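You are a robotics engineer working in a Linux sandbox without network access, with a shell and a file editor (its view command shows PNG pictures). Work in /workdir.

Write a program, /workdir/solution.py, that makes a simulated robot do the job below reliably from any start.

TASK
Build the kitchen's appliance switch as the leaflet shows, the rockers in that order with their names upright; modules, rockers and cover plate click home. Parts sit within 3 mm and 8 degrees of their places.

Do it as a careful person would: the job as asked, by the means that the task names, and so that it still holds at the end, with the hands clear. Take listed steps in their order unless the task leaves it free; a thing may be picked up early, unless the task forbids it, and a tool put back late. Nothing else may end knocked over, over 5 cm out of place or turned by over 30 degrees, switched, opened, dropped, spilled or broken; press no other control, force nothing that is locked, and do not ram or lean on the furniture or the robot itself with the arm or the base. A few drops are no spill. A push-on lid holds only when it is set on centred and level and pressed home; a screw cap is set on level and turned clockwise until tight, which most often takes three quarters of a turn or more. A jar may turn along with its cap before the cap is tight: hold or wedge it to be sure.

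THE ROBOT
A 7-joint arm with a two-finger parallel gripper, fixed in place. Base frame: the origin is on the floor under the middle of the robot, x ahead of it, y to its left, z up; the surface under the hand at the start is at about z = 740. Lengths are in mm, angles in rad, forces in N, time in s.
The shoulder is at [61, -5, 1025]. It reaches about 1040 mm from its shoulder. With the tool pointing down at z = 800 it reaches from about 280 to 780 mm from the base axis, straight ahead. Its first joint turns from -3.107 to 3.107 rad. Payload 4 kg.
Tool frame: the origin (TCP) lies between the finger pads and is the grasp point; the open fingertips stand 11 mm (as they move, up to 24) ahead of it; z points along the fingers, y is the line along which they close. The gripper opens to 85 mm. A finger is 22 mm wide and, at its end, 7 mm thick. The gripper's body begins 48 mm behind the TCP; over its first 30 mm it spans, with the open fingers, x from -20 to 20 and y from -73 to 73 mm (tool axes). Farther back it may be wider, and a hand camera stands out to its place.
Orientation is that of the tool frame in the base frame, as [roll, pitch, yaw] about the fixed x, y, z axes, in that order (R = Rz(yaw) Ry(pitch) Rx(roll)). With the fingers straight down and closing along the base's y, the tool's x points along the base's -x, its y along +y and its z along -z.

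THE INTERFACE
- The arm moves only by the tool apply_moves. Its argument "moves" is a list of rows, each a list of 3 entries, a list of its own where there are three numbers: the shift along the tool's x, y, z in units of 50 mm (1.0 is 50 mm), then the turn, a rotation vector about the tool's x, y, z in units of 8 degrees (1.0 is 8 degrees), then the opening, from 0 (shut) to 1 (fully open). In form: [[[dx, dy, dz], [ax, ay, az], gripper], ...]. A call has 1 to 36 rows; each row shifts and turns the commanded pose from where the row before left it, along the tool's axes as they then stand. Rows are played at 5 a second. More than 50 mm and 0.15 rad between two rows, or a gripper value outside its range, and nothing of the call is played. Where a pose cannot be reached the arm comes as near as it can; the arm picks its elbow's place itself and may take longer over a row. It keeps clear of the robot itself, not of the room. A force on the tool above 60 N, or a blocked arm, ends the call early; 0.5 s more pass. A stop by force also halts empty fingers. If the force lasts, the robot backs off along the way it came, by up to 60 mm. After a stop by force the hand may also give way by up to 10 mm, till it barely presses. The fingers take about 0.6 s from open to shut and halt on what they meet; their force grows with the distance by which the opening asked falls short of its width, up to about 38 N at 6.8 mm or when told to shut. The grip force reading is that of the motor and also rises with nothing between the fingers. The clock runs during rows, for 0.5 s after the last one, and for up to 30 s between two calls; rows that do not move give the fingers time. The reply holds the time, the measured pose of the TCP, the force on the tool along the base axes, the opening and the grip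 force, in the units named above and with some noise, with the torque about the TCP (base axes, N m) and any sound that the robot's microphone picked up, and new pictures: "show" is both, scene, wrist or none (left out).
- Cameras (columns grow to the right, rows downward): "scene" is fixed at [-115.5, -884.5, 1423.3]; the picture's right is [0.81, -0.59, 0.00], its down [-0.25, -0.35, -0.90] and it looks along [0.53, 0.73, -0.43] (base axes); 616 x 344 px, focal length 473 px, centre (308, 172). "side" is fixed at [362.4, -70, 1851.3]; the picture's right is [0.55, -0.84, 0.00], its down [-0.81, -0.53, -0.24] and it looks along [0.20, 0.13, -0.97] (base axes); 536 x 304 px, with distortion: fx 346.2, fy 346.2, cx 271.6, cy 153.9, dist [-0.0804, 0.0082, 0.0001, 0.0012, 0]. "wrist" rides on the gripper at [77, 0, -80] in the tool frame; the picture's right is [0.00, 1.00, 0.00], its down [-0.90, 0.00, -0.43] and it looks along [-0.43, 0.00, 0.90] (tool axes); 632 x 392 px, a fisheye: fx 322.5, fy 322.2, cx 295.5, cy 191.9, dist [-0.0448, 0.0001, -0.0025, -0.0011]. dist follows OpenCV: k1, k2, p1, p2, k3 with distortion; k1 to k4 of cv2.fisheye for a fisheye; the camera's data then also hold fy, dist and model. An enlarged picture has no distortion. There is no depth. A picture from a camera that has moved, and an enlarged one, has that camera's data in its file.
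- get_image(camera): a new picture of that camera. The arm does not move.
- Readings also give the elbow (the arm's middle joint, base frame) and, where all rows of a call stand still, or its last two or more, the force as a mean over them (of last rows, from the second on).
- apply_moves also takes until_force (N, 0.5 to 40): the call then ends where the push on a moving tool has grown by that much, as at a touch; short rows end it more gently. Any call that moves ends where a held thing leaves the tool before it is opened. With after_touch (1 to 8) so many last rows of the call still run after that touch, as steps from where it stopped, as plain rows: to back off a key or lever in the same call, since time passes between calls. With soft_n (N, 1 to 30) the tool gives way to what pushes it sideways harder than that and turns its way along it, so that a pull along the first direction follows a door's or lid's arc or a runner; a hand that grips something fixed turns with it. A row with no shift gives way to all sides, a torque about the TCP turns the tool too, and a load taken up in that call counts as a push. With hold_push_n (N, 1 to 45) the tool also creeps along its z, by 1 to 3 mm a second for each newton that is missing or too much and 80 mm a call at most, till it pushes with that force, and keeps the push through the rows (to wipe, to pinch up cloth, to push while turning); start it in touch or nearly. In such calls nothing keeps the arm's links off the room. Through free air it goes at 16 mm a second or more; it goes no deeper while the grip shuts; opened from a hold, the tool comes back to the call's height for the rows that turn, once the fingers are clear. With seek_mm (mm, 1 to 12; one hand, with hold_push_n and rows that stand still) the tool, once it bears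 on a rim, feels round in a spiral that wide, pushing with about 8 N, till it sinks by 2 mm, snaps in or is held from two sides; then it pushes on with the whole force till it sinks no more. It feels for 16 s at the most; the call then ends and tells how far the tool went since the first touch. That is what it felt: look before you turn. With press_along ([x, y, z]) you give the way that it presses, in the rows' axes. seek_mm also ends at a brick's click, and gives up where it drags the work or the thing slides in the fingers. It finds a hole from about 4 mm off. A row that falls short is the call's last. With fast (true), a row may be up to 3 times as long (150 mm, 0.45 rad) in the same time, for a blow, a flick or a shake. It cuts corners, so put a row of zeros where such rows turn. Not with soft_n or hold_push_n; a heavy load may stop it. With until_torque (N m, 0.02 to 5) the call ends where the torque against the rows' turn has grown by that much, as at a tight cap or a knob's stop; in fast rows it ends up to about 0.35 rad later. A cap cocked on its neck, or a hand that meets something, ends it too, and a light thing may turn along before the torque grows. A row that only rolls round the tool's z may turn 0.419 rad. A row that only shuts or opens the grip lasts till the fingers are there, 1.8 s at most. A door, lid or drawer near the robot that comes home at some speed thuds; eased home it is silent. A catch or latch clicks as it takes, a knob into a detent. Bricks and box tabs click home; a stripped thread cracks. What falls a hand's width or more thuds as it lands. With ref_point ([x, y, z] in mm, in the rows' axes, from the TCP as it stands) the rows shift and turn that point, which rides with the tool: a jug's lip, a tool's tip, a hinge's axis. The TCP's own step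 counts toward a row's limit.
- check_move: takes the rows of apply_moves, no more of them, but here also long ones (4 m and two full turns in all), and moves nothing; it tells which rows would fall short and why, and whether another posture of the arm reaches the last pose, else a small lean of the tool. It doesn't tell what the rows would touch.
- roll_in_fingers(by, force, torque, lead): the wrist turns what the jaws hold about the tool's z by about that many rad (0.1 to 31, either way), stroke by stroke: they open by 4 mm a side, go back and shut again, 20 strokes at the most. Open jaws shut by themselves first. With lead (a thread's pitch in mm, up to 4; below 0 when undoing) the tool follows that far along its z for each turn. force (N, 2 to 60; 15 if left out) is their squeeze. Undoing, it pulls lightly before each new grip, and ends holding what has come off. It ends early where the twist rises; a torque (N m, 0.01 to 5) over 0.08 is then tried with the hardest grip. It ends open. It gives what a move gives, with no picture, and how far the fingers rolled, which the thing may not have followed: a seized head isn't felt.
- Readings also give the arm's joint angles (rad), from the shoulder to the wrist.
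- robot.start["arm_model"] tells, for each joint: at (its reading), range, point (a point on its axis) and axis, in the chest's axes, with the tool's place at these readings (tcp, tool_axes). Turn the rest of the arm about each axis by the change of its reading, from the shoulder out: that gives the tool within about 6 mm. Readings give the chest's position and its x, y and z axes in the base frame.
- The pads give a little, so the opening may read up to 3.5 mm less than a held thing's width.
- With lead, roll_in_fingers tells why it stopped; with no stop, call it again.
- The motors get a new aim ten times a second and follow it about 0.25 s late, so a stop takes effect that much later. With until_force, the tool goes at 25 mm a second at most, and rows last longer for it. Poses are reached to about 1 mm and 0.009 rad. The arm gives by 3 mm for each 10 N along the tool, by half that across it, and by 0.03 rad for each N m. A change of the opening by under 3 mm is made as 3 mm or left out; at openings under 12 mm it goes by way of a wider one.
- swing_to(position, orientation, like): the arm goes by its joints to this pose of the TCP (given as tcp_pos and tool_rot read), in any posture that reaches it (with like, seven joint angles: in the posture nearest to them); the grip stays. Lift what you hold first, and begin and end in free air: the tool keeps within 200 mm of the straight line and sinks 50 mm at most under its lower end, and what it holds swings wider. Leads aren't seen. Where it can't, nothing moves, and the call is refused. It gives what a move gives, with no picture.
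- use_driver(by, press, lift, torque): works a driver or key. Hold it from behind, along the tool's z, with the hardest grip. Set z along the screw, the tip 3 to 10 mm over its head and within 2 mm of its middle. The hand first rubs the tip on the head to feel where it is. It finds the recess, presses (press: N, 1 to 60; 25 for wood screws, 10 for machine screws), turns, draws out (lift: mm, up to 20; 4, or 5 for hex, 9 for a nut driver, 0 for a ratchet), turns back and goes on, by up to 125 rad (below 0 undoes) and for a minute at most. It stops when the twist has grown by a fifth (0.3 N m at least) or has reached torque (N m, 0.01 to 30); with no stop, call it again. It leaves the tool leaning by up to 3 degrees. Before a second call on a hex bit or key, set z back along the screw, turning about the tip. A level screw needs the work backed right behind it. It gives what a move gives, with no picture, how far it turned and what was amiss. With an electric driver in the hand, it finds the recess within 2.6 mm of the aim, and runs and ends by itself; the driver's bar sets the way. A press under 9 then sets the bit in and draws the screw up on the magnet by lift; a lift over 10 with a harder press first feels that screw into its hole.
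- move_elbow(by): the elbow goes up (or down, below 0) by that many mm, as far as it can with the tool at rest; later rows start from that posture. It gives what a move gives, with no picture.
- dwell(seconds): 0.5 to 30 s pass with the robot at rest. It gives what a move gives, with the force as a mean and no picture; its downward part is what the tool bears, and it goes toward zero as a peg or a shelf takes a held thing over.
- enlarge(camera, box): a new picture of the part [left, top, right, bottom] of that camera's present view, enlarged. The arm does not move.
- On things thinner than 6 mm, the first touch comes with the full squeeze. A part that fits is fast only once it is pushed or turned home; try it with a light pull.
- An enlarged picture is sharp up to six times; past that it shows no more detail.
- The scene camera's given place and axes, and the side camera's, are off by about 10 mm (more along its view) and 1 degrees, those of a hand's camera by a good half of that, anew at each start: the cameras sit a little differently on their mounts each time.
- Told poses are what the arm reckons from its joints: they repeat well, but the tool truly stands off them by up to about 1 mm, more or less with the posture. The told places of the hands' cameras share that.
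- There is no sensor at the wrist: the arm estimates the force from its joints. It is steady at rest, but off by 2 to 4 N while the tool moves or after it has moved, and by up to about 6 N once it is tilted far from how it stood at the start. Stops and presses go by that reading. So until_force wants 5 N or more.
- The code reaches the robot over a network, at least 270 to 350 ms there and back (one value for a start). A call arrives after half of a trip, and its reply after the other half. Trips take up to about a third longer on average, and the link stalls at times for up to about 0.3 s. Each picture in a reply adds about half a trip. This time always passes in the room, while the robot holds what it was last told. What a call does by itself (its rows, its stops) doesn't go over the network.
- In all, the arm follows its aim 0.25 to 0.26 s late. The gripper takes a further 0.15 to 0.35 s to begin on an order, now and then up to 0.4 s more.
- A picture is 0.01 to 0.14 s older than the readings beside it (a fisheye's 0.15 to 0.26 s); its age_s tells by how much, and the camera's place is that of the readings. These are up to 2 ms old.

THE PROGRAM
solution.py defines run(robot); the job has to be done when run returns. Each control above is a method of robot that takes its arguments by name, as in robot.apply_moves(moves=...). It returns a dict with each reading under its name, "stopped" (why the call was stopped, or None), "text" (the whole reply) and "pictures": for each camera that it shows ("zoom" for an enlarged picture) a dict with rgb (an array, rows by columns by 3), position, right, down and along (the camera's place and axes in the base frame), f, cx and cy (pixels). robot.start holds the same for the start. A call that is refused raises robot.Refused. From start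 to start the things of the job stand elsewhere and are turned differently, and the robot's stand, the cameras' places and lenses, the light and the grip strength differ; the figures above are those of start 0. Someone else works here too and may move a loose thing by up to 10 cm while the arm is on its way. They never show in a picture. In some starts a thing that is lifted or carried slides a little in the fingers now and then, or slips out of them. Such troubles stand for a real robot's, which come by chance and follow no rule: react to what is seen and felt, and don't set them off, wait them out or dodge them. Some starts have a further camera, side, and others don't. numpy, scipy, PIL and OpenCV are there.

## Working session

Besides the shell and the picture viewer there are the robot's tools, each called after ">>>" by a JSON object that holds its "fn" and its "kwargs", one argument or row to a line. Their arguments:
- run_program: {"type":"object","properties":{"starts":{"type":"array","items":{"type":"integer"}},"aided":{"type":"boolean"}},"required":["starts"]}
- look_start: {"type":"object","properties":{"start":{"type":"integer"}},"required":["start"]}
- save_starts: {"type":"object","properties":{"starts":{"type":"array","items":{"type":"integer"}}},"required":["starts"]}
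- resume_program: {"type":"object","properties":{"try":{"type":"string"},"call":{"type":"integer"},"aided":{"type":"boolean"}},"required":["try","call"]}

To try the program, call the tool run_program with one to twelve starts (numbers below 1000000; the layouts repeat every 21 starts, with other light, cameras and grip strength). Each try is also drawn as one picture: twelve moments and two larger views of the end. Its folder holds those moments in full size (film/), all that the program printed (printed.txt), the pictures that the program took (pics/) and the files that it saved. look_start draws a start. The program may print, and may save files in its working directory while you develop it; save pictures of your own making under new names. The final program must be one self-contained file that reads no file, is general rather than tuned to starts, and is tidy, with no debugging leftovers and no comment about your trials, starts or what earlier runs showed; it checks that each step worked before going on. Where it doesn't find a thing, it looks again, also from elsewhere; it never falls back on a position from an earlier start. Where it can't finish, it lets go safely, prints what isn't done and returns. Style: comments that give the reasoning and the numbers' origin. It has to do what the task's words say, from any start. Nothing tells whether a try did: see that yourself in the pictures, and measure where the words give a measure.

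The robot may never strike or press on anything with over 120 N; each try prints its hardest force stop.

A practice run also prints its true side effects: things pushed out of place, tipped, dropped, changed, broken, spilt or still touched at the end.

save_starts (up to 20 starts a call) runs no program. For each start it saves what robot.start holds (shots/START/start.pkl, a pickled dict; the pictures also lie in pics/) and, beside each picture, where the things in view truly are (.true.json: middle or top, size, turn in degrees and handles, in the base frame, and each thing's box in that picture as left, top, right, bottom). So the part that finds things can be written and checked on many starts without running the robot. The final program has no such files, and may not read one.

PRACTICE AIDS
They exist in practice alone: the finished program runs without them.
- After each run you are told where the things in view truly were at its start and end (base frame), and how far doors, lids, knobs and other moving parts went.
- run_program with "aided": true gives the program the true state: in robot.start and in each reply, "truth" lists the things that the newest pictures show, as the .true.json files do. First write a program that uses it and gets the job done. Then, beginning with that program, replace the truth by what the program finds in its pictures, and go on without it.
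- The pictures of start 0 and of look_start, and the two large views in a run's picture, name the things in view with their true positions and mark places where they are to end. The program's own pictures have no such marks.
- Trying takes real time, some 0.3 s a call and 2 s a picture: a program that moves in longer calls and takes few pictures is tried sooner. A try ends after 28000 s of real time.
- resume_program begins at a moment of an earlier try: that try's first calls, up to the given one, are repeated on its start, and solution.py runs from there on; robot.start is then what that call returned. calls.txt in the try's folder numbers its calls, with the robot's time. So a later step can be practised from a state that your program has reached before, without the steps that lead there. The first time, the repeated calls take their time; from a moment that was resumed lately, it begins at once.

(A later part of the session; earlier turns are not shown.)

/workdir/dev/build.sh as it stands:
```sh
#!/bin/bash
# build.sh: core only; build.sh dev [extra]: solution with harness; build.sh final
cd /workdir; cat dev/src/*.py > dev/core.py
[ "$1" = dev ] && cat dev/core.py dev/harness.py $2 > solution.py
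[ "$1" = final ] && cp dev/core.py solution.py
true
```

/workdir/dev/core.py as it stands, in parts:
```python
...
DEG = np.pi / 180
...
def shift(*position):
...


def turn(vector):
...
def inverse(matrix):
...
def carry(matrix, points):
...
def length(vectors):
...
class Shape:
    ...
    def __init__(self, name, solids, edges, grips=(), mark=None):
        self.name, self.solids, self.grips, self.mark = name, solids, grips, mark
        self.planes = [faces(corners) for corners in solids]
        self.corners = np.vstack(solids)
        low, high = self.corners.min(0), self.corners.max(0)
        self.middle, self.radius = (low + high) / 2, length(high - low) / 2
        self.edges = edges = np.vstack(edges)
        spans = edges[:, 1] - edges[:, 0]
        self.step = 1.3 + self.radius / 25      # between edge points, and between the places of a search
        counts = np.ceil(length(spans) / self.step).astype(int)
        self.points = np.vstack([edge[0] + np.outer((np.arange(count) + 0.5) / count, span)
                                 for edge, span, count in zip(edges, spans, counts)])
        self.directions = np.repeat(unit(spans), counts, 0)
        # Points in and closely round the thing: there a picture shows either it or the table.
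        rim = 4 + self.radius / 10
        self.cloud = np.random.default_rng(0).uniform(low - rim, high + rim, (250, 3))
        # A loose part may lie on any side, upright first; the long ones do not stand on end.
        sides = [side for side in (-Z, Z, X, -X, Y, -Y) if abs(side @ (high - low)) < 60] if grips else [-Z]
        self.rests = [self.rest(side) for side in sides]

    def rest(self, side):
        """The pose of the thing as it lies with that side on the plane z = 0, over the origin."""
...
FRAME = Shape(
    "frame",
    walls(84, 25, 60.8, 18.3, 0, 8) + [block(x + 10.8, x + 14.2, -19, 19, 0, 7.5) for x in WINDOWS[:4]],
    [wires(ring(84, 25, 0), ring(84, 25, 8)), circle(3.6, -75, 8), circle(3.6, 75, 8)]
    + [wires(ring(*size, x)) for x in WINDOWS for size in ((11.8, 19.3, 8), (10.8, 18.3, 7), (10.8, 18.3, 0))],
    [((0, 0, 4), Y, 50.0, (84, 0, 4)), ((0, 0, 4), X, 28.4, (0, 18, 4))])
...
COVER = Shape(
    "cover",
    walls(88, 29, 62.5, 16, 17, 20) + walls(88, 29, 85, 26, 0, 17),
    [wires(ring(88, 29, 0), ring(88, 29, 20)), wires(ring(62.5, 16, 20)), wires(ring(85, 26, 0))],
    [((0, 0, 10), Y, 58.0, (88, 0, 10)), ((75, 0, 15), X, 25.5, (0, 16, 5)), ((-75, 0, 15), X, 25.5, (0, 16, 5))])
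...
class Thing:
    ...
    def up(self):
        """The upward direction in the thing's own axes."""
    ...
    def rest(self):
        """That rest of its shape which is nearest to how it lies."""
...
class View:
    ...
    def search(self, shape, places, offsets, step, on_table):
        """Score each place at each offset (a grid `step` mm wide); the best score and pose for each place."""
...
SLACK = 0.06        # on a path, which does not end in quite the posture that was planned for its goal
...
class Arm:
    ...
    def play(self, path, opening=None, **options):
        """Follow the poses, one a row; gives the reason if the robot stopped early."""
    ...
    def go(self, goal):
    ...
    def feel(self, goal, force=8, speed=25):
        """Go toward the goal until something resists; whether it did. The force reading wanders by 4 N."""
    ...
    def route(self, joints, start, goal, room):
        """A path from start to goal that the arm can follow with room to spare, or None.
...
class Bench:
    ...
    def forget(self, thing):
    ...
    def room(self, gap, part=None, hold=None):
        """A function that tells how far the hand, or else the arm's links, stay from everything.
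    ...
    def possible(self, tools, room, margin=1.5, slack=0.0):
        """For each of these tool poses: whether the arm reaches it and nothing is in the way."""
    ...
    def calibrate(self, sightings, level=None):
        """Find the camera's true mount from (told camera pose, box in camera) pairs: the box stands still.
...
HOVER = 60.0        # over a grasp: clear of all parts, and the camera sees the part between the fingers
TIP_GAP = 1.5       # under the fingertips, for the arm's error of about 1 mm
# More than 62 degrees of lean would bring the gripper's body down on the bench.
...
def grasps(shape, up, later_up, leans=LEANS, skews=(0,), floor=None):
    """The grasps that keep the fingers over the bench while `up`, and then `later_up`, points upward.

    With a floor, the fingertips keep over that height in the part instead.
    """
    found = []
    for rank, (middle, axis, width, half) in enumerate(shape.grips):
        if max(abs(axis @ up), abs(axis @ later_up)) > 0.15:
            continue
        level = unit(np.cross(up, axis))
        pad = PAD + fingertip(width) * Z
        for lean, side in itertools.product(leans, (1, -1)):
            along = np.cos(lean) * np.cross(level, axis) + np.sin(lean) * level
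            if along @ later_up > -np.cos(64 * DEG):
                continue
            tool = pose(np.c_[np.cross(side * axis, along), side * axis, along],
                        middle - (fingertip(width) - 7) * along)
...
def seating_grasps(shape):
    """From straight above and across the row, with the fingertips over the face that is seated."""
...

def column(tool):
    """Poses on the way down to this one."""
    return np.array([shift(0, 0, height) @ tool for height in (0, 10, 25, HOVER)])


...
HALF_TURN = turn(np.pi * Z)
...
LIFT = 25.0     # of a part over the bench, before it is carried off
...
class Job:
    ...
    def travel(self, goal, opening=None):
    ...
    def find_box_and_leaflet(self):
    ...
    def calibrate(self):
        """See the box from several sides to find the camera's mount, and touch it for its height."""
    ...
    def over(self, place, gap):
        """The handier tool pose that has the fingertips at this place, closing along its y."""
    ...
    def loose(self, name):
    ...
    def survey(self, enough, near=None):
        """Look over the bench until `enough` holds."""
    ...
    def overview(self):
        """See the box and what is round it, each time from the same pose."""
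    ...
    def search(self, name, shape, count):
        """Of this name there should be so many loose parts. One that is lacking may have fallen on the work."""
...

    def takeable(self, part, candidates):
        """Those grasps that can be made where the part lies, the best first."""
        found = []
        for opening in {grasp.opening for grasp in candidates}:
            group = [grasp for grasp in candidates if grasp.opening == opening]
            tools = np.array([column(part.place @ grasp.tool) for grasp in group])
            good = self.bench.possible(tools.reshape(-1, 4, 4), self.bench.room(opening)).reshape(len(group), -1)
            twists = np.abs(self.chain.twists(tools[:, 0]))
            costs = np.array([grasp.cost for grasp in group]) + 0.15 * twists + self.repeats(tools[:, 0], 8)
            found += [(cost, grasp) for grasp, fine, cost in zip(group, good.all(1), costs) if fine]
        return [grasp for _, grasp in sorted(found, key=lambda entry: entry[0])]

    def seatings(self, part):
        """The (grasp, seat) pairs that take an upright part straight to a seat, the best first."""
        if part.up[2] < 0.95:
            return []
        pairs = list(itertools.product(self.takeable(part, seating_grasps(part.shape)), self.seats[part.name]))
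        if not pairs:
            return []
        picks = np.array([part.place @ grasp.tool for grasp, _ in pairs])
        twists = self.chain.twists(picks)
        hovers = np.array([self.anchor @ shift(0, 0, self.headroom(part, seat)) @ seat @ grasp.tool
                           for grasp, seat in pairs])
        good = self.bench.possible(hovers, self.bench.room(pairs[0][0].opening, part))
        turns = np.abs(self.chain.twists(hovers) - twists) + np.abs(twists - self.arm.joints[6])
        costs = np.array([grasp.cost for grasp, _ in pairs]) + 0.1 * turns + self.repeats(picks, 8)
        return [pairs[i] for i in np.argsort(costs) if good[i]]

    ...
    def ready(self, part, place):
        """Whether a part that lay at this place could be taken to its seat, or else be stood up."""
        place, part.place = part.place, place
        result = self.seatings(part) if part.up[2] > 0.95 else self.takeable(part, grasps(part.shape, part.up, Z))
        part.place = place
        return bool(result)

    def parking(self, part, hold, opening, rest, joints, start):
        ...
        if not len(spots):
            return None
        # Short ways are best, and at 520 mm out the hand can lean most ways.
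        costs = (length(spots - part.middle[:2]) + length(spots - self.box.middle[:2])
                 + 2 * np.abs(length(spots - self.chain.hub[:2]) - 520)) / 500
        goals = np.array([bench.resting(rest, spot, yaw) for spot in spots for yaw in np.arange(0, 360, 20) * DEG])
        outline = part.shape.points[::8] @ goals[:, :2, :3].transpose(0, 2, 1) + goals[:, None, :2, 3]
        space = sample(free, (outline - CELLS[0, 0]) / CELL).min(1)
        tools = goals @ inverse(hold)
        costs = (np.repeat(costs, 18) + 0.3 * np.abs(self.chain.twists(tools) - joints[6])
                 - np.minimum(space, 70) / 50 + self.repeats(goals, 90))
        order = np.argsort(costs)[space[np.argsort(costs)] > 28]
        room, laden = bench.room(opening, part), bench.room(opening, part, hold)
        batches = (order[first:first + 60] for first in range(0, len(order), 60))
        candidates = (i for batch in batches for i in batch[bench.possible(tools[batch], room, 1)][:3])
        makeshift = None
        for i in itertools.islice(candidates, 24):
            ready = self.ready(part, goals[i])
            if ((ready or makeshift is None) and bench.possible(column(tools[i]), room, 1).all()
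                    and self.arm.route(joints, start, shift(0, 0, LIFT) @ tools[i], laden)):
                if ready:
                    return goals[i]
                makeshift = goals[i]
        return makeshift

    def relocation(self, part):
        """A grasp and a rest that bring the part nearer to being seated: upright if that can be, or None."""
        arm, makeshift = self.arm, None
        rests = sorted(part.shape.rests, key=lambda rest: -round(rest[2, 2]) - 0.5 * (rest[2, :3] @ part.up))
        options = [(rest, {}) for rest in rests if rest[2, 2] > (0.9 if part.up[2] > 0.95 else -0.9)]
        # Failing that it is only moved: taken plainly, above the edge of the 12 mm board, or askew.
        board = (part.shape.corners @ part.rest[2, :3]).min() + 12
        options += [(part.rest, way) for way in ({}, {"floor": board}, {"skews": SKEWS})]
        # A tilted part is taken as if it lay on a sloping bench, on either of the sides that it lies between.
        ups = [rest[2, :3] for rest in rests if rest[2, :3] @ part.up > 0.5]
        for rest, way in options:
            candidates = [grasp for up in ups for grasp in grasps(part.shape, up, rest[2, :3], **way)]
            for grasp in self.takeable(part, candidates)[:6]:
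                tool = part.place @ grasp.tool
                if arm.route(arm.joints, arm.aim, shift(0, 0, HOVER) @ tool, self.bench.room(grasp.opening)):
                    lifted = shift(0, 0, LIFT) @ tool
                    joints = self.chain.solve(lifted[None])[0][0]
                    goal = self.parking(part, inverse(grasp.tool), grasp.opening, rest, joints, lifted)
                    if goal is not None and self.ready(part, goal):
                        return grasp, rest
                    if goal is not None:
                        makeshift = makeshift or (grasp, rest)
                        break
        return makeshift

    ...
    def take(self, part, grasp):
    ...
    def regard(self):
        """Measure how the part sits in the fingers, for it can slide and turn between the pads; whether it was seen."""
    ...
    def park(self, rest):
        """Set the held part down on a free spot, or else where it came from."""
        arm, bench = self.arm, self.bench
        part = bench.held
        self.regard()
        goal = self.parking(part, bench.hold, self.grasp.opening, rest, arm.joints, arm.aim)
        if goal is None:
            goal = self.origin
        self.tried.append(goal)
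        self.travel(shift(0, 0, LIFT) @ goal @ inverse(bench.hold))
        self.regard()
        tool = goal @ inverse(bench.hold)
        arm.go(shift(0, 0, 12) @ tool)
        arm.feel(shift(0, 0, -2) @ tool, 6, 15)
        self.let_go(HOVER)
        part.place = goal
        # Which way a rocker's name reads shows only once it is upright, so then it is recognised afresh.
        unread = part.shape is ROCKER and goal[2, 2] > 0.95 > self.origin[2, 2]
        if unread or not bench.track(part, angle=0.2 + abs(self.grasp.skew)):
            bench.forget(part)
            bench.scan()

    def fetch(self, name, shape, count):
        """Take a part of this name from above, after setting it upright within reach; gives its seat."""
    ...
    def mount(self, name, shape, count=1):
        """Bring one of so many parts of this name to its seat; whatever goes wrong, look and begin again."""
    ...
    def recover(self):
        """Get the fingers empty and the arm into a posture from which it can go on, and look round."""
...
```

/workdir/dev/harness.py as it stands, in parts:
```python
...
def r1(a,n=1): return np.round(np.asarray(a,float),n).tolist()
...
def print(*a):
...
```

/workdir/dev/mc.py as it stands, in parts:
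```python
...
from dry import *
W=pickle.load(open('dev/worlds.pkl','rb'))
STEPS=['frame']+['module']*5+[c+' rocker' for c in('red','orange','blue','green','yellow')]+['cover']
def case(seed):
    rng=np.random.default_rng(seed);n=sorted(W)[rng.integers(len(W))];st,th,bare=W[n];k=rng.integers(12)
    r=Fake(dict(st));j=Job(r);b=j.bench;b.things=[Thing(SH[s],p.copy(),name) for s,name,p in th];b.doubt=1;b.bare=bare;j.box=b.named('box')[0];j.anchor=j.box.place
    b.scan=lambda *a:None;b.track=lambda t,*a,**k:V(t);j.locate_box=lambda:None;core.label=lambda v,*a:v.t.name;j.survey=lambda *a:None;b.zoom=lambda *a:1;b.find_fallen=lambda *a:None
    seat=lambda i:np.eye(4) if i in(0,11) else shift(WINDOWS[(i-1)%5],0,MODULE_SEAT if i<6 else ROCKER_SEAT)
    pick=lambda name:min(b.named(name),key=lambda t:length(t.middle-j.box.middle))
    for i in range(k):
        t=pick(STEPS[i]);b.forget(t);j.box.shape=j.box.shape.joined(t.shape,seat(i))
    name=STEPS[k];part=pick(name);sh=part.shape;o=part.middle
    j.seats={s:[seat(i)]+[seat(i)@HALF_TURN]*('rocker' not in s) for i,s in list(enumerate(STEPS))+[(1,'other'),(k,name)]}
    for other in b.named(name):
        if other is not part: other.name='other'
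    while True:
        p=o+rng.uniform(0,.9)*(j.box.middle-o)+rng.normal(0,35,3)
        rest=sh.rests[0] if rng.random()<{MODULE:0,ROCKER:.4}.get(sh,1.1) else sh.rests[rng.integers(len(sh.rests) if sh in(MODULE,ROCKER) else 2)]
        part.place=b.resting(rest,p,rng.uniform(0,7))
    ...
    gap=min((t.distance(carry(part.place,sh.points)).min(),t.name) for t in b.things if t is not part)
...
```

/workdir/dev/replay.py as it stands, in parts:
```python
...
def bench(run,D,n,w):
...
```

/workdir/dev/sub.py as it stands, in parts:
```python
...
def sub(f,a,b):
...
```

```bash
cd /workdir; cp -r dev/src dev/src_026; cat dev/sub.py; cat > /tmp/e1.py <<'E'
import sys;sys.path.insert(0,'dev')
from sub import *
sub(G,'''    With a floor, the fingertips keep over that height in the part instead.
    """
    found = []
''','''    With a floor, the fingertips keep over that height in the part instead.
    """
    if shape.long and up @ later_up < -0.9:
        return overturning_grasps(shape, up)
    found = []
''')
sub(G,'''def column(tool):''','''def overturning_grasps(shape, up):
    """For a long part on its back: across one end, with the hand leaning far out over that end."""
    found = [grasp for grasp in grasps(shape, up, up, DEG * np.array([55, -55])) if abs(grasp.tool[1, 1]) > 0.9]
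    for grasp in found:
        grasp.tool = shift(-np.sign(grasp.tool[0, 2]) * END_GRIP * X) @ grasp.tool
    return found


def laying(shape, hold, up):
    """Tool poses in a held part's axes that set it down with this way up, from its first touch on.

    The hand cannot turn a long part all the way over. It sets it steeply on its far end instead,
    and comes down in an arc round that end while the part turns on between the pads.
    """
    tool = inverse(hold)
    lean = np.arccos(np.clip(-tool[:3, 2] @ up, -1, 1))
    if not shape.long or lean < 100 * DEG:
        return tool[None]
    outward = np.sign(tool[0, 3]) * X
    end, pads = shape.corners[np.argmin(shape.corners @ (outward + up))], shape.middle + END_GRIP * outward
    # The hand keeps a lean of 50 degrees, with the camera under it; lower than 12 that would touch the bench.
    slants = [shift(end) @ turn(angle * np.cross(outward, up)) @ shift(-end)
              for angle in np.linspace(lean - 50 * DEG, 12 * DEG, 12)]
    return np.array([shift(carry(slant, pads) - carry(slants[0], pads)) @ slants[0] @ tool for slant in slants])


def column(tool):''')
sub(G,'''TIP_GAP = 1.5 ''','''END_GRIP = 60.0     # from a long part's middle; the 28 mm beyond it can swing through under the gripper's body
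TIP_GAP = 1.5 ''')
sub(S,'''        self.middle, self.radius = (low + high) / 2, length(high - low) / 2
''','''        self.middle, self.radius = (low + high) / 2, length(high - low) / 2
        self.long = self.radius > 60
''')
sub(J,'''    def takeable(self, part, candidates):''','''    def takeable(self, part, candidates, slack=0.0):''')
sub(J,'''            good = self.bench.possible(tools.reshape(-1, 4, 4), self.bench.room(opening)).reshape(len(group), -1)
''','''            good = self.bench.possible(tools.reshape(-1, 4, 4), self.bench.room(opening), slack=slack)
''')
sub(J,'''zip(group, good.all(1), costs) if fine]''','''zip(group, good.reshape(len(group), -1), costs) if fine.all()]''')
sub(J,'''    def seatings(self, part):''','''    def seatings(self, part, slack=0.0):''')
sub(J,'''self.takeable(part, seating_grasps(part.shape)), ''','''self.takeable(part, seating_grasps(part.shape), slack), ''')
sub(J,'''        """Whether a part that lay at this place could be taken to its seat, or else be stood up."""
        place, part.place = part.place, place
        result = self.seatings(part) if part.up[2] > 0.95 else self.takeable(part, grasps(part.shape, part.up, Z))
''','''        """Whether a part that lay at this place could be taken to its seat, or else be stood up."""
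        place, part.place = part.place, place
        spare = -SLACK / 2      # it will not come to lie at exactly this place
        result = (self.seatings(part, spare) if part.up[2] > 0.95
                  else self.takeable(part, grasps(part.shape, part.up, Z), spare))
''')
sub(J,'''        tools = goals @ inverse(hold)
        costs = (np''','''        way = laying(part.shape, hold, rest[2, :3])
        tools = goals @ way[-1]
        costs = (np''')
sub(J,'''            if ((ready or makeshift is None) and bench.possible(column(tools[i]), room, 1).all()
                    and self.arm.route(joints, start, shift(0, 0, LIFT) @ tools[i], laden)):''','''            poses = np.vstack([goals[i] @ way, column(tools[i])])
            if ((ready or makeshift is None) and bench.possible(poses, room, 1).all()
                    and self.arm.route(joints, start, shift(0, 0, LIFT) @ poses[0], laden)):''')
sub(J,'''        options = [(rest, {}) for rest in rests if rest[2, 2] > (0.9 if part.up[2] > 0.95 else -0.9)]
''','''        # A small part on its back is first laid on a side.
        options = [(rest, {}) for rest in rests if rest[2, 2] > (0.9 if part.up[2] > 0.95 or part.shape.long else -0.9)]
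''')
sub(J,'''        self.travel(shift(0, 0, LIFT) @ goal @ inverse(bench.hold))
        self.regard()
        tool = goal @ inverse(bench.hold)
        arm.go(shift(0, 0, 12) @ tool)
        arm.feel(shift(0, 0, -2) @ tool, 6, 15)
''','''        self.travel(shift(0, 0, LIFT) @ goal @ laying(part.shape, bench.hold, goal[2, :3])[0])
        self.regard()
        touch, *arc = shift(0, 0, -2) @ goal @ laying(part.shape, bench.hold, goal[2, :3])
        arm.go(shift(0, 0, 14) @ touch)
        arm.feel(touch, 6, 15)
        if arc:
            arm.play(arc, until_force=20)
''')
E
python /tmp/e1.py; dev/build.sh; sed -i 's/rest=sh.rests\[0\] if rng.random()<{MODULE:0,ROCKER:.4}.get(sh,1.1)/rest=sh.rests[1] if LONG else sh.rests[0] if rng.random()<{MODULE:0,ROCKER:.4}.get(sh,1.1)/; s/k=rng.integers(12)$/k=rng.integers(12);k=[0,11][k%2] if LONG else k/; s/^W=pickle/import os;LONG=os.environ.get("LONG")\nW=pickle/' dev/mc.py; nproc; for i in 0 1 2 3; do LONG=1 OMP_NUM_THREADS=1 timeout 500 python dev/mc.py $((i*10)) $((i*10+10)) > /tmp/mcl$i.txt 2>&1 & done; wait; cat /tmp/mcl?.txt
```

```text
A,B,G,J,V,S='dev/src/40_arm.py','dev/src/50_bench.py','dev/src/60_grasp.py','dev/src/70_job.py','dev/src/30_view.py','dev/src/20_shapes.py'
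def sub(f,a,b):
    s=open(f).read();assert s.count(a)==1,(f,s.count(a),a);open(f,'w').write(s.replace(a,b))
2
ok 0 L17 cover up[0, 0, -1] r743 box:38 cpu6 cov cov cov
ok 1 L9 frame up[0, 0, -1] r524 box:17 cpu4 fra fra fra
ok 2 L16 cover up[0, 0, -1] r657 box:37 cpu6 cov cov cov
ok 3 L16 cover up[0, 0, -1] r632 box:6 cpu5 cov cov cov
ok 4 L14 cover up[0, 0, -1] r503 box:10 cpu4 cov cov cov
ok 5 L13 cover up[0, 0, -1] r741 box:16 cpu3 cov cov
ok 6 L8 frame up[0, 0, -1] r611 leaflet:45 cpu4 fra fra fra
ok 7 L19 cover up[0, 0, -1] r384 box:23 cpu8 cov cov cov
ok 8 L14 cover up[0, 0, -1] r617 box:21 cpu3 cov cov cov
ok 9 L8 frame up[0, 0, -1] r576 leaflet:36 cpu2 fra fra fra
ok 10 L15 cover up[0, 0, -1] r396 box:36 cpu28 cov cov cov cov
ok 11 L2 cover up[0, 0, -1] r799 box:8 cpu4 cov cov cov
ok 12 L12 cover up[0, 0, -1] r712 leaflet:26 cpu5 cov cov cov
ok 13 L17 frame up[0, 0, -1] r654 box:25 cpu1 fra fra
ok 14 L3 cover up[0, 0, -1] r478 box:95 cpu4 cov cov cov
ok 15 L19 frame up[0, 0, -1] r557 module:60 cpu1 fra fra
ok 16 L10 frame up[0, 0, -1] r425 box:39 cpu3 fra fra fra
ok 17 L14 frame up[0, 0, -1] r641 module:52 cpu2 fra fra fra
ok 18 L17 frame up[0, 0, -1] r601 box:14 cpu2 fra fra fra
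ok 19 L11 cover up[0, 0, -1] r578 box:59 cpu1 cov cov
ok 20 L17 cover up[0, 0, -1] r729 box:26 cpu6 cov cov cov
ok 21 L6 cover up[0, 0, -1] r540 box:9 cpu3 cov cov
ok 22 L15 frame up[0, 0, -1] r766 module:18 cpu4 fra fra fra
ok 23 L0 frame up[0, 0, -1] r520 box:4 cpu2 fra fra
ok 24 L7 cover up[0, 0, -1] r388 box:14 cpu5 cov cov cov
ok 25 L10 cover up[0, 0, -1] r845 leaflet:151 cpu5 cov cov cov
ok 26 L17 cover up[0, 0, -1] r783 box:65 cpu5 cov cov cov
ok 27 L0 frame up[0, 0, -1] r434 box:83 cpu3 fra fra
ok 28 L13 frame up[0, 0, -1] r636 module:98 cpu3 fra fra
ok 29 L19 frame up[0, 0, -1] r570 module:16 cpu5 fra fra fra
ok 30 L2 frame up[0, 0, -1] r568 leaflet:1 cpu16 fra fra fra
ok 31 L10 frame up[0, 0, -1] r464 box:61 cpu5 fra fra fra
ok 32 L17 cover up[0, 0, -1] r710 box:11 cpu7 cov cov cov
ok 33 L17 cover up[0, 0, -1] r653 box:2 cpu6 cov cov cov
ok 34 L1 frame up[0, 0, -1] r636 box:4 cpu3 fra fra fra
ok 35 L2 frame up[0, 0, -1] r587 leaflet:12 cpu3 fra fra
ok 36 L7 frame up[0, 0, -1] r590 box:10 cpu4 fra fra fra
ok 37 L3 frame up[0, 0, -1] r417 box:40 cpu24 fra fra fra fra
ok 38 L4 cover up[0, 0, -1] r448 box:9 cpu3 cov cov cov
ok 39 L20 frame up[0, 0, -1] r674 module:27 cpu2 fra fra fra
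```

```bash
cd /workdir; sed -i 's/lean < 100 \* DEG/lean < 80 * DEG/' dev/src/60_grasp.py; cat > dev/x_flip.py <<'E'

# dev: lay frame and cover on their backs first
def dev_run(robot):
    j=Job(robot);j.find_box_and_leaflet();j.calibrate()
    j.seats={"frame":[np.eye(4),HALF_TURN],"cover":[np.eye(4),HALF_TURN]}
    j.survey(lambda: sum(t.loose for t in j.bench.things)>=12)
    j.earlier=j.overview()
    for name,shape in(('frame',FRAME),('cover',COVER)):
        for attempt in range(4):
            try:
                j.search(name,shape,1);part=j.loose(name)[0]
                if part.up[2]<0: break
                gs=j.takeable(part,grasps(shape,Z,-Z))
                if gs:
                    j.take(part,gs[0]);j.park(shape.rests[1]);break
                ready=j.ready
                def r2(p,place):
                    place,p.place=p.place,place;r=j.takeable(p,grasps(shape,Z,-Z),-.05);p.place=place;return bool(r)
                j.ready=r2;plan=j.relocation(part);j.take(part,plan[0]);j.park(plan[1]);del j.ready
            except Trouble as t: print('dev',t);j.recover()
        for p in j.loose(name): j.bench.forget(p)
        j.tried=[];j.search(name,shape,1);print(name,[r1(p.up) for p in j.loose(name)])
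    j.mount('frame',FRAME);print('frame mounted')
    j.fetch('cover',COVER,1);print('cover fetched');j.park(COVER.rests[0])
E
dev/build.sh dev dev/x_flip.py
```

```text
(no output)
```

>>> {"fn": "run_program", "kwargs": {
  "starts": [4,8]
}}

```text
start 4: the program ran to its end; ended at 457 s after 225 calls; force stops 0; side effects: none; picture: runs/027_start4/film.png
truly, at the start (base frame, mm): grid frame middle [536.0, 223.0, 744.0], turned 12.0 degrees; switch module middle [746.0, 156.0, 752.0], turned 172.0 degrees; switch module middle [518.0, 320.0, 752.0], turned 11.0 degrees; switch module middle [506.0, 488.0, 752.0], turned 103.0 degrees; switch module middle [731.0, 351.0, 752.0], turned 74.0 degrees; switch module middle [619.0, 406.0, 752.0], turned 130.0 degrees; red hob rocker middle [759.0, 82.0, 746.0], turned -88.0 degrees; orange oven rocker middle [670.0, -110.0, 746.0], turned -139.0 degrees; blue fridge rocker middle [863.0, -296.0, 746.0], turned 86.0 degrees; green washer rocker middle [791.0, -152.0, 746.0], turned -52.0 degrees; yellow hood rocker middle [751.0, -5.0, 746.0], turned -153.0 degrees; steel cover plate middle [440.0, 58.0, 750.0], turned 18.0 degrees
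truly, at the end (base frame, mm): 
[90 198s] frame [[-0.0, -0.0, 1.0]]
[130 286s] cover [[0.0, 0.0, -1.0]]
[142 318s] Trying again: the frame cannot be made out in the fingers.
[161 348s] Trying again: the frame cannot be made out in the fingers.
[192 392s] frame mounted
[217 447s] cover fetched
calls 225 t 456.6 cpu 98

start 8: the program ran to its end; ended at 414 s after 198 calls; force stops 0; side effects: none; picture: runs/027_start8/film.png
truly, at the start (base frame, mm): grid frame middle [499.0, -534.0, 744.0], turned 161.0 degrees; switch module middle [503.0, -211.0, 752.0], turned -43.0 degrees; switch module middle [709.0, -293.0, 752.0], turned 161.0 degrees; switch module middle [639.0, -320.0, 752.0], turned 81.0 degrees; switch module middle [637.0, -391.0, 752.0], turned -84.0 degrees; switch module middle [541.0, -318.0, 752.0], turned 97.0 degrees; red hob rocker middle [472.0, 107.0, 746.0], turned 172.0 degrees; orange oven rocker middle [638.0, 26.0, 746.0], turned -169.0 degrees; blue fridge rocker middle [502.0, -23.0, 746.0], turned -56.0 degrees; green washer rocker middle [702.0, 219.0, 746.0], turned 61.0 degrees; yellow hood rocker middle [709.0, -46.0, 746.0], turned 141.0 degrees; steel cover plate middle [776.0, 92.0, 750.0], turned -47.0 degrees; appliance switch leaflet middle [316.0, -130.0, 873.0], turned 90.0 degrees
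truly, at the end (base frame, mm): grid frame middle [600.0, -129.0, 796.0], turned 90.0 degrees; switch module middle [503.0, -211.0, 752.0], turned -43.0 degrees; switch module middle [709.0, -293.0, 752.0], turned 161.0 degrees; switch module middle [639.0, -320.0, 752.0], turned 81.0 degrees; switch module middle [637.0, -391.0, 752.0], turned -84.0 degrees; switch module middle [541.0, -318.0, 752.0], turned 97.0 degrees; red hob rocker middle [472.0, 107.0, 746.0], turned 172.0 degrees; orange oven rocker middle [638.0, 26.0, 746.0], turned -169.0 degrees; blue fridge rocker middle [502.0, -23.0, 746.0], turned -56.0 degrees; green washer rocker middle [702.0, 219.0, 746.0], turned 61.0 degrees; yellow hood rocker middle [709.0, -46.0, 746.0], turned 141.0 degrees; steel cover plate middle [561.0, 201.0, 750.0], turned -60.0 degrees; appliance switch leaflet middle [316.0, -130.0, 873.0], turned 90.0 degrees
[79 168s] dev the arm did not get there (stopped in row 6: the held thing left the tool; the commanded pose is now the measured one)
[114 248s] frame [[-0.0, -0.0, 1.0]]
[140 310s] cover [[0.0, 0.0, -1.0]]
[163 350s] frame mounted
[190 404s] cover fetched
calls 198 t 413.8 cpu 90
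```

```bash
cd /workdir; awk '/> take/{f=1} f' runs/027_start4/dev.txt | grep -v "scan\|recognise" | cut -c1-175 | sed -n 1,175p
```

```text
[ 43   99.8] > take ['frame']
[ 44  104.3]     apply_moves 8  tcp [536.4, 224.0, 822.4] F [-0.1, 1.0, -1.3] gap 64.0 0.0   q [0.4, 0.75, -0.07, 1.52, 0.06, 0.87, -0.27]
[ 46  104.3] track frame True moved [0.78, -0.63, 0.9] [-0.1, 0.1, -0.1] 0.73 0.53
[ 47  107.2]     apply_moves 2  tcp [536.4, 224.5, 808.1] F [0.3, 0.5, 0.4] gap 64.0 0.0   q 
[ 48  110.1]     apply_moves 10 {'until_force': 8} tcp [535.9, 225.0, 763.4] F [0.6, 0.6, 0.8] gap 64.0 0.1   q [0.4, 0.84, -0.06, 1.56, 0.07, 0.74, -0.28]
[ 49  112.2]     apply_moves 1  tcp [536.7, 223.9, 763.9] F [0.4, 0.7, 1.0] gap 49.9 46.3   q 
[ 50  113.4]     apply_moves 2  tcp [536.8, 224.4, 788.4] F [-0.1, 1.1, -0.7] gap 49.9 46.7   q 
[ 50  113.4] > park []
[ 51  113.4] track frame True moved [0.42, -0.24, -0.68] [-0.2, -0.0, -0.0] 0.82 0.32
[ 52  120.3]     apply_moves 22  tcp [478.8, -240.2, 788.0] F [0.8, 1.3, -0.6] gap 49.9 46.4   q [-0.27, 0.75, 0.39, 1.72, -0.39, 0.74, -0.88]
[ 53  120.3] track frame True moved [-0.25, -0.37, 0.08] [-0.0, 0.0, 0.1] 0.81 0.26
[ 54  122.1]     apply_moves 1  tcp [479.7, -239.9, 775.3] F [-0.1, 0.3, -0.4] gap 49.9 46.9   q 
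[ 55  123.9]     apply_moves 5 {'until_force': 6} tcp [479.9, -241.1, 763.6] F [0.2, 1.0, 3.9] gap 49.9 46.9   q 
[ 56  125.8]     apply_moves 1  tcp [479.8, -241.3, 763.6] F [0.7, 0.8, -0.9] gap 63.6 0.0   q 
[ 57  127.2]     apply_moves 3  tcp [479.3, -240.1, 822.0] F [-0.2, 0.7, -1.3] gap 63.6 0.1   q 
[ 58  127.2] track frame True moved [-0.82, -0.11, 0.35] [0.0, 0.1, 0.1] 0.74 0.37
[ 58  127.2] > take ['frame']
[ 59  130.5]     apply_moves 8  tcp [490.9, -171.5, 823.8] F [-1.3, -1.0, -0.7] gap 63.6 0.1   q [0.76, 1.19, 1.03, 1.76, 0.0, 0.78, -1.8]
[ 60  133.3]     move_elbow 0 {'by': 200} tcp [491.3, -171.8, 823.4] F [0.1, 0.7, -1.2] gap 63.6 0.0   q 
[ 62  133.3] track frame True moved [0.12, -0.21, -0.3] [-0.1, 0.1, 0.0] 0.76 0.43
[ 63  136.2]     apply_moves 2  tcp [491.8, -171.4, 807.7] F [-1.5, 0.6, -0.9] gap 63.6 0.0   q 
[ 64  139.0]     apply_moves 10 {'until_force': 8} tcp [491.2, -171.6, 763.0] F [0.2, 1.1, -1.0] gap 63.6 0.0   q [0.35, 1.07, 0.29, 1.72, 0.82, 0.94, -2.59]
[ 65  141.0]     apply_moves 1  tcp [491.1, -171.5, 762.7] F [0.2, 1.2, -1.1] gap 49.9 46.6   q 
[ 66  142.1]     apply_moves 1  tcp [491.1, -172.3, 787.7] F [-0.9, 1.0, -1.3] gap 49.9 46.1   q 
[ 66  142.1] > park []
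[ 67  142.1] track frame True moved [-0.83, -0.32, 0.17] [-0.1, 0.1, 0.4] 0.82 0.3
[ 68  148.6]     apply_moves 22  tcp [489.9, -211.8, 910.2] F [0.8, 3.1, -0.2] gap 49.9 46.2   q [-1.02, 0.85, -0.21, 1.42, -0.61, 1.4, -0.83]
[ 69  148.6] track frame True moved [0.0, -0.23, -0.11] [-0.1, -0.1, 0.1] 0.69 0.64
[ 70  150.8]     apply_moves 1  tcp [490.2, -212.1, 897.6] F [0.7, 1.6, -0.4] gap 49.9 46.6   q 
[ 71  153.0]     apply_moves 5 {'until_force': 6} tcp [490.1, -212.0, 886.5] F [1.2, 2.3, 1.2] gap 49.9 46.5  stopped in row 5: the force on the tool changed by as much as was
[ 72  160.2]     apply_moves 11 {'until_force': 20} tcp [451.2, -311.5, 777.3] F [1.4, 1.3, 3.4] gap 49.9 46.3   q [-1.12, 1.17, -0.13, 1.16, -0.54, 1.44, -0.67]
[ 73  161.6]     apply_moves 1  tcp [452.0, -311.1, 776.7] F [0.0, 1.3, 1.0] gap 64.0 0.0   q 
[ 74  163.0]     apply_moves 3  tcp [451.8, -311.1, 837.7] F [0.5, 1.8, -0.8] gap 64.0 0.1   q 
[ 75  163.0] track frame True moved [-0.42, 0.28, -0.45] [0.0, 0.0, -0.6] 0.83 0.32
[ 76  168.3]     apply_moves 18  tcp [600.3, 74.5, 1046.1] F [0.3, 1.7, 0.9] gap 85.0 0.0   q [-0.18, 0.32, -0.43, 1.61, 0.22, 0.82, -0.18]
[ 79  168.3] tilted frame [611.0, 68.0, 780.0] None 0.86 7.65
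[ 79  168.3] fallen 0
[ 79  168.3] > survey []
[ 80  181.7]     apply_moves 14  tcp [500.3, -441.0, 1125.6] F [0.3, 0.9, -1.0] gap 0.0 37.7   q [-0.86, 0.44, -0.12, 1.13, 0.08, 1.13, -0.05]
[ 82  185.9]     apply_moves 12  tcp [684.7, 0.3, 1124.7] F [0.3, 1.7, -1.2] gap 0.0 37.5   q [-0.2, 0.47, -0.35, 1.12, 0.22, 1.14, -0.13]
[ 84  190.0]     apply_moves 12  tcp [502.5, 441.6, 1123.2] F [1.0, 1.5, -1.7] gap 0.0 38.1   q [0.47, 0.51, -0.59, 1.11, 0.38, 1.18, -0.22]
[ 86  195.1]     apply_moves 18  tcp [569.4, -237.6, 1129.1] F [0.8, 1.8, -0.6] gap 0.0 37.2   q [-0.56, 0.46, -0.24, 1.03, 0.13, 1.45, -0.08]
[ 88  197.5]     apply_moves 4  tcp [512.4, -164.6, 1113.4] F [0.9, 0.7, -0.4] gap 0.0 37.5   q 
[ 90  197.5] tilted frame [482.0, -239.0, 755.0] None 0.86 8.54
[ 90  197.5] PRINT frame [[-0.0, -0.0, 1.0]]
[ 90  197.5] relocation cover ('cost', np.float64(0.08), 'w', 58.0, 'lean', 0) 0.73
[ 90  197.5] > take ['cover']
[ 91  214.6]     apply_moves 10  tcp [442.1, 58.8, 821.7] F [0.4, 1.1, 0.0] gap 72.2 0.0   q [-0.12, 0.56, -0.38, 2.01, 0.35, 0.63, -0.17]
[ 94  214.6] track cover True moved [0.57, 0.19, 1.04] [-0.0, 0.2, -0.0] 0.93 0.44
[ 95  219.4]     apply_moves 2  tcp [441.3, 58.4, 808.1] F [1.0, -0.1, -0.4] gap 72.2 0.1   q 
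[ 96  222.2]     apply_moves 10 {'until_force': 8} tcp [440.8, 58.3, 763.0] F [1.0, 2.4, -0.2] gap 72.2 0.0   q [-0.05, 0.68, -0.29, 2.06, 0.43, 0.46, -0.24]
[ 97  224.2]     apply_moves 1  tcp [440.9, 58.0, 763.4] F [1.7, -0.5, -0.9] gap 58.1 46.3   q 
[ 98  225.2]     apply_moves 1  tcp [441.4, 58.3, 788.3] F [1.1, 1.6, -2.0] gap 58.1 46.5   q 
[ 98  225.2] > park []
[ 99  225.2] track cover True moved [1.16, -0.11, 0.76] [-0.6, -0.1, 0.0] 0.85 0.25
[100  230.4]     apply_moves 17  tcp [400.6, 280.8, 784.7] F [0.2, 0.5, -2.5] gap 58.1 46.9   q [0.16, 0.87, -0.85, 1.85, 0.89, 0.84, 0.97]
[101  231.9]     apply_moves 3  tcp [400.6, 280.6, 784.8] F [0.2, 0.6, -2.6] gap 58.1 46.5   q 
[102  232.9]     apply_moves 1  tcp [399.0, 280.1, 787.2] F [0.8, 0.5, -1.7] gap 58.1 46.4   q 
[103  235.7]     move_elbow 0 {'by': 200} tcp [398.4, 280.6, 787.0] F [1.3, 1.1, -0.2] gap 58.1 46.4   q 
[104  235.7] track cover True moved [-0.01, 0.36, -0.71] [0.3, 0.0, 0.1] 0.83 0.23
[105  237.4]     apply_moves 1  tcp [398.9, 280.5, 773.6] F [1.1, 2.5, -0.9] gap 58.1 46.6   q 
[106  239.5]     apply_moves 5 {'until_force': 6} tcp [399.0, 281.2, 763.4] F [0.3, 1.5, -0.2] gap 58.1 46.5  stopped in row 5: the force on the tool changed by as much as was
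[107  240.9]     apply_moves 1  tcp [399.0, 281.3, 763.4] F [1.7, 2.0, 0.5] gap 72.2 0.0   q 
[108  242.4]     apply_moves 3  tcp [399.1, 280.4, 823.6] F [1.7, 1.1, 0.2] gap 72.2 0.1   q 
[109  242.4] track cover True moved [-0.47, 0.86, 1.26] [-0.0, 0.1, 0.3] 0.93 0.3
[109  242.4] > take ['cover']
[110  250.0]     apply_moves 25  tcp [349.6, 321.6, 823.2] F [-0.5, 2.8, -1.2] gap 72.2 0.0   q [1.86, 1.09, 0.81, 1.71, 0.22, 0.95, -2.1]
[111  252.3]     move_elbow 0 {'by': 200} tcp [350.0, 321.9, 823.5] F [-1.4, 3.4, -0.4] gap 72.2 0.0   q 
[113  252.3] track cover True moved [-0.3, -0.15, -0.3] [-0.0, -0.1, -0.0] 0.92 0.34
[114  255.0]     apply_moves 2  tcp [350.0, 322.0, 807.4] F [0.0, 1.9, -1.1] gap 72.2 0.1   q 
[115  257.7]     apply_moves 9 {'until_force': 8} tcp [349.9, 322.1, 762.4] F [-1.4, 3.5, -0.7] gap 72.2 0.0   q [1.53, 1.07, 0.25, 1.67, 0.7, 1.06, -2.61]
[116  259.6]     apply_moves 1  tcp [349.7, 322.0, 762.6] F [-1.2, 3.5, -0.8] gap 58.1 46.6   q 
[117  260.6]     apply_moves 1  tcp [349.7, 321.1, 787.6] F [-0.1, 3.0, -1.9] gap 58.1 46.6   q 
[117  260.6] > park []
[118  260.6] track cover True moved [-0.53, 0.91, 0.65] [0.2, -0.8, 0.1] 0.92 0.21
[119  266.4]     apply_moves 19  tcp [464.7, 124.4, 911.1] F [2.1, 1.4, -0.2] gap 58.1 46.8   q [-0.3, 0.73, -0.14, 1.67, -0.67, 1.31, -0.7]
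[120  266.4] track cover True moved [0.64, 0.31, -0.58] [-0.1, -0.2, 0.0] 0.81 0.26
[121  268.2]     apply_moves 1  tcp [464.0, 124.8, 897.6] F [0.4, 1.7, 0.3] gap 58.1 47.2   q 
[122  270.2]     apply_moves 5 {'until_force': 6} tcp [464.2, 124.8, 888.1] F [1.5, 1.5, 1.3] gap 58.1 46.4  stopped in row 5: the force on the tool changed by as much as was 
[123  277.7]     apply_moves 11 {'until_force': 20} tcp [501.7, 15.9, 779.5] F [1.1, 0.7, 2.5] gap 58.1 47.0   q [-0.43, 1.08, -0.07, 1.42, -0.59, 1.34, -0.52]
[124  279.1]     apply_moves 1  tcp [501.6, 16.0, 779.5] F [2.0, 0.6, -0.7] gap 72.2 0.1   q 
[125  280.5]     apply_moves 3  tcp [501.6, 15.9, 839.6] F [1.4, 1.0, -0.8] gap 72.2 0.0   q 
[126  280.5] track cover True moved [-12.87, 0.26, -0.96] [-0.1, -0.2, -0.4] 0.58 0.95
[127  285.8]     apply_moves 15  tcp [601.0, 73.2, 1047.8] F [-0.6, 1.8, -1.2] gap 85.0 0.0   q [0.0, 0.29, -0.17, 1.61, 0.08, 0.81, -0.06]
[129  285.8] tilted cover [481.0, 68.0, 755.0] None 0.93 6.76
[130  285.8] PRINT cover [[0.0, 0.0, -1.0]]
[130  285.8] > mount ['frame']
[131  299.1]     apply_moves 1  tcp [600.9, 73.1, 1047.7] F [-0.6, 1.8, -1.0] gap 85.0 0.0   q 
[133  299.1] > take ['frame']
[134  304.6]     apply_moves 17  tcp [481.6, -240.7, 821.8] F [2.1, 0.4, 0.2] gap 64.0 0.1   q [-0.29, 0.69, 0.36, 1.7, -0.32, 0.81, -1.14]
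[136  304.6] track frame True moved [-0.81, -0.45, 1.49] [0.1, -0.4, 0.1] 0.61 0.8
[137  307.7]     apply_moves 2  tcp [481.4, -238.9, 808.3] F [0.9, 2.0, 0.2] gap 64.0 0.1   q 
[138  310.4]     apply_moves 9 {'until_force': 8} tcp [481.6, -239.1, 763.4] F [0.6, 2.4, -0.4] gap 64.0 0.1   q [-0.31, 0.79, 0.33, 1.73, -0.37, 0.67, -1.1]
[139  312.5]     apply_moves 1  tcp [481.8, -239.4, 763.8] F [1.8, 1.1, 2.5] gap 49.9 46.9   q 
[140  313.8]     apply_moves 2  tcp [481.6, -239.1, 788.7] F [1.1, 0.9, -2.8] gap 49.9 46.8   q 
[140  313.8] > set_in []
[141  317.6]     apply_moves 15  tcp [650.8, 79.7, 833.9] F [0.1, 0.7, -2.0] gap 49.9 46.2   q [0.28, 0.88, 0.31, 1.22, -0.27, 1.08, -1.52]
[142  317.6] track frame False moved [-0.38, 0.54, -0.53] [0.1, -0.0, 0.1] 0.54 0.63
[142  317.6] PRINT Trying again: the frame cannot be made out in the fingers.
[142  317.6] > recover []
[143  320.0]     apply_moves 2  tcp [651.2, 80.5, 864.3] F [2.1, 1.5, -1.7] gap 49.9 46.3   q 
[143  320.0] > park []
[144  320.0] track frame True moved [-0.03, 0.21, 0.16] [-0.1, 0.2, -0.0] 0.57 0.67
[145  324.4]     apply_moves 11  tcp [560.9, -160.5, 786.6] F [0.0, 0.4, -1.0] gap 49.9 46.8   q [-0.23, 0.8, 0.14, 1.56, -0.14, 0.78, -0.62]
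[146  324.4] track frame True moved [0.47, 0.2, -0.33] [-0.2, -0.5, 0.1] 0.6 0.75
[147  326.6]     apply_moves 1  tcp [560.7, -159.9, 773.5] F [0.8, 2.1, -0.8] gap 49.9 46.9   q 
[148  328.7]     apply_moves 5 {'until_force': 6} tcp [561.3, -160.4, 764.0] F [-0.8, 1.1, 0.2] gap 49.9 46.4  stopped in row 5: the force on the tool changed by as much as wa
[149  330.1]     apply_moves 1  tcp [561.4, -160.5, 763.9] F [0.0, 1.4, -0.2] gap 63.6 0.0   q 
[150  331.5]     apply_moves 3  tcp [561.1, -160.9, 824.3] F [0.7, -0.1, -0.4] gap 63.6 0.1   q 
[151  331.5] track frame True moved [1.37, 1.46, 1.12] [0.0, -0.4, -0.0] 0.58 0.98
[152  331.5] > take ['frame']
[153  334.9]     apply_moves 2  tcp [561.8, -160.8, 824.0] F [0.8, 0.3, 0.3] gap 63.6 0.0   q 
[155  334.9] track frame True moved [0.07, -0.13, 0.32] [0.1, -0.2, -0.0] 0.59 0.98
[156  338.3]     apply_moves 2  tcp [561.0, -160.9, 809.1] F [0.4, 1.6, 0.8] gap 63.6 0.0   q 
[157  341.1]     apply_moves 10 {'until_force': 8} tcp [561.4, -160.7, 764.1] F [2.6, 2.0, 0.1] gap 63.6 0.0   q [-0.23, 0.84, 0.14, 1.57, -0.15, 0.74, -0.61]
[158  343.1]     apply_moves 1  tcp [561.3, -160.6, 764.2] F [2.3, 2.0, 0.2] gap 49.9 46.4   q 
[159  344.3]     apply_moves 2  tcp [561.1, -160.8, 789.0] F [0.5, 1.7, -1.8] gap 49.9 46.8   q 
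[159  344.3] > set_in []
[160  347.8]     apply_moves 13  tcp [649.5, 80.6, 834.4] F [-0.2, 1.3, -0.1] gap 49.9 46.5   q [0.3, 0.88, 0.34, 1.23, -0.3, 1.09, -1.5]
[161  347.8] track frame False moved [0.36, -0.28, -0.26] [-0.0, -0.0, 0.1] 0.54 0.66
[161  347.8] PRINT Trying again: the frame cannot be made out in the fingers.
[161  347.8] > recover []
[162  350.2]     apply_moves 2  tcp [649.5, 79.9, 865.1] F [1.1, 0.8, -2.1] gap 49.9 46.6   q 
[162  350.2] > park []
[163  350.2] track frame True moved [-0.32, 0.18, -0.64] [-0.1, 0.4, -0.0] 0.57 0.61
[164  354.9]     apply_moves 13  tcp [519.2, -161.0, 787.2] F [-1.0, 2.5, -1.8] gap 49.9 46.4   q [-0.08, 0.76, 0.41, 1.71, -0.41, 0.76, -1.4]
[165  356.3]     move_elbow 0 {'by': 200} tcp [519.5, -161.1, 787.6] F [-0.5, 2.2, -2.3] gap 49.9 46.8   q 
[166  356.3] track frame True moved [0.04, 0.04, -0.1] [-0.1, -0.4, 0.0] 0.59 0.71
[167  358.5]     apply_moves 1  tcp [519.7, -160.7, 775.0] F [1.0, 1.2, -1.7] gap 49.9 45.8   q 
[168  360.6]     apply_moves 5 {'until_force': 6} tcp [519.2, -160.6, 764.1] F [-0.3, 0.6, 0.0] gap 49.9 46.3  stopped in row 5: the force on the tool changed by as much as wa
[169  362.0]     apply_moves 1  tcp [519.2, -160.7, 764.1] F [-0.2, 0.0, 0.1] gap 63.6 0.0   q 
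[170  363.4]     apply_moves 3  tcp [519.5, -162.0, 824.8] F [0.7, 1.8, -1.6] gap 63.6 0.1   q 
[171  363.4] track frame True moved [0.91, 0.13, 0.94] [0.0, -0.4, 0.2] 0.6 1.04
[172  363.4] > take ['frame']
[173  366.9]     apply_moves 2  tcp [519.5, -161.9, 824.2] F [0.9, 1.7, -1.6] gap 63.6 0.0   q 
[175  366.9] track frame True moved [0.06, 0.09, 0.2] [0.2, -0.1, 0.0] 0.56 1.01
[176  370.3]     apply_moves 2  tcp [519.8, -161.7, 808.9] F [-0.5, 0.6, -0.4] gap 63.6 0.0   q 
[177  373.2]     apply_moves 10 {'until_force': 8} tcp [519.1, -162.0, 763.9] F [1.5, 1.7, 0.3] gap 63.6 0.1   q [-0.17, 0.79, 0.27, 1.72, -0.3, 0.67, -1.49]
[178  375.1]     apply_moves 1  tcp [519.9, -161.8, 764.1] F [1.2, 2.6, -0.4] gap 49.9 47.0   q 
[179  376.3]     apply_moves 2  tcp [520.1, -161.8, 789.0] F [1.3, 0.6, -1.1] gap 49.9 46.1   q 
[179  376.3] > set_in []
[180  379.8]     apply_moves 13  tcp [650.7, 78.4, 835.4] F [0.2, 1.1, 0.0] gap 49.9 46.9   q [0.22, 0.87, 0.19, 1.21, -0.17, 1.08, -1.59]
[181  381.3]     apply_moves 3  tcp [650.4, 78.5, 835.5] F [0.2, 1.1, 0.0] gap 49.9 46.4   q 
[182  382.4]     apply_moves 1  tcp [650.3, 80.8, 833.5] F [0.6, 2.5, -0.3] gap 49.9 46.7   q 
[183  382.4] track frame True moved [-1.19, 0.31, 0.42] [0.2, -0.2, -0.0] 0.56 0.62
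[184  382.4] locate [-0.3, -0.2, 0.2, -0.3, 2.9, -0.2] 0.92 99 0.12
[185  385.2]     apply_moves 1  tcp [650.7, 79.7, 831.2] F [1.8, 1.9, 0.3] gap 49.9 46.7   q 
[186  386.2]     apply_moves 1 {'until_force': 8} tcp [650.3, 79.7, 827.6] F [1.3, 1.3, -1.2] gap 49.9 46.8   q 
[187  388.7]     apply_moves 7 {'until_force': 8} tcp [650.2, 79.9, 816.1] F [0.2, 1.6, -0.5] gap 49.9 46.6  stopped in row 7: the force on the tool changed by as much as was 
[188  390.2]     apply_moves 1  tcp [650.3, 79.5, 815.9] F [1.3, 1.6, -1.4] gap 63.6 0.0   q 
[189  391.2]     apply_moves 1  tcp [650.0, 79.5, 838.3] F [1.3, 0.6, -1.1] gap 63.6 0.1   q 
[190  392.4]     apply_moves 2  tcp [650.1, 78.9, 873.2] F [-0.6, 0.4, -1.2] gap 63.6 0.0   q 
[191  392.4] locate [0.0, 0.2, 0.2, -0.9, -0.3, 0.3] 0.91 177 0.13
[192  392.4] track frame True moved [0.44, 0.82, 1.23] [-0.8, -0.6, 0.0] 0.57 0.59
[192  392.4] PRINT frame mounted
[192  392.4] relocation cover ('cost', np.float64(1.04), 'w', 58.0, 'lean', 55) 0.33
[192  392.4] > take ['cover']
[193  397.1]     apply_moves 9  tcp [463.3, 129.3, 822.2] F [-0.3, 2.9, -1.4] gap 72.9 0.2   q [1.22, 1.0, 0.59, 1.73, 0.43, 1.01, -2.32]
[194  399.0]     move_elbow 0 {'by': 200} tcp [463.8, 129.2, 822.4] F [-1.3, 2.6, -1.8] gap 72.9 0.0   q 
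[196  399.0] track cover True moved [-1.33, 0.33, 0.23] [0.2, 0.1, 0.0] 0.69 1.02
[197  402.4]     apply_moves 2  tcp [463.5, 130.0, 806.3] F [-0.1, 1.0, -1.3] gap 72.9 0.1   q 
[198  405.0]     apply_moves 9 {'until_force': 8} tcp [463.3, 129.8, 761.0] F [-0.9, 1.5, -0.8] gap 72.9 0.0   q [0.99, 1.07, 0.21, 1.69, 0.72, 1.07, -2.65]
[199  407.0]     apply_moves 1  tcp [463.2, 129.9, 761.4] F [-0.3, 1.8, -1.2] gap 58.1 46.5   q 
[200  408.1]     apply_moves 1  tcp [463.1, 129.4, 786.9] F [-0.7, 1.4, -0.9] gap 58.1 46.9   q 
[200  408.1] > park []
[201  408.1] track cover True moved [-0.85, 0.37, -1.57] [-0.2, -0.5, -0.1] 0.68 0.67
[202  415.1]     apply_moves 23  tcp [503.4, 119.6, 910.9] F [0.9, 2.7, -1.2] gap 58.1 46.0   q [-0.86, 0.68, -0.84, 2.18, -1.15, 0.37, -0.8]
[203  417.3]     move_elbow 0 {'by': 200} tcp [504.4, 119.2, 911.1] F [0.1, 3.0, -1.2] gap 58.1 46.7   q 
[204  417.3] track cover True moved [0.56, 0.27, 1.74] [0.4, 1.1, 0.3] 0.73 0.3
[205  419.1]     apply_moves 1  tcp [504.5, 119.9, 898.1] F [0.1, 2.5, -0.7] gap 58.1 47.2   q 
[206  421.3]     apply_moves 5 {'until_force': 6} tcp [504.2, 120.1, 887.9] F [1.2, 3.2, 0.4] gap 58.1 46.3  stopped in row 5: the force on the tool changed by as much as was 
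[207  428.7]     apply_moves 11 {'until_force': 20} tcp [445.7, 22.7, 781.5] F [1.7, 4.0, 3.2] gap 58.1 45.9   q [-0.7, 0.89, -0.12, 2.26, -1.47, 0.79, 0.0]
[208  430.1]     apply_moves 1  tcp [444.7, 21.8, 779.4] F [-0.2, 2.8, -0.4] gap 72.2 0.0   q 
[209  431.6]     apply_moves 3  tcp [444.9, 21.7, 840.0] F [0.6, 1.5, 0.0] gap 72.2 0.0   q 
[210  431.6] track cover True moved [-0.37, 0.68, 1.46] [-0.1, -0.0, 0.2] 0.72 0.39
```

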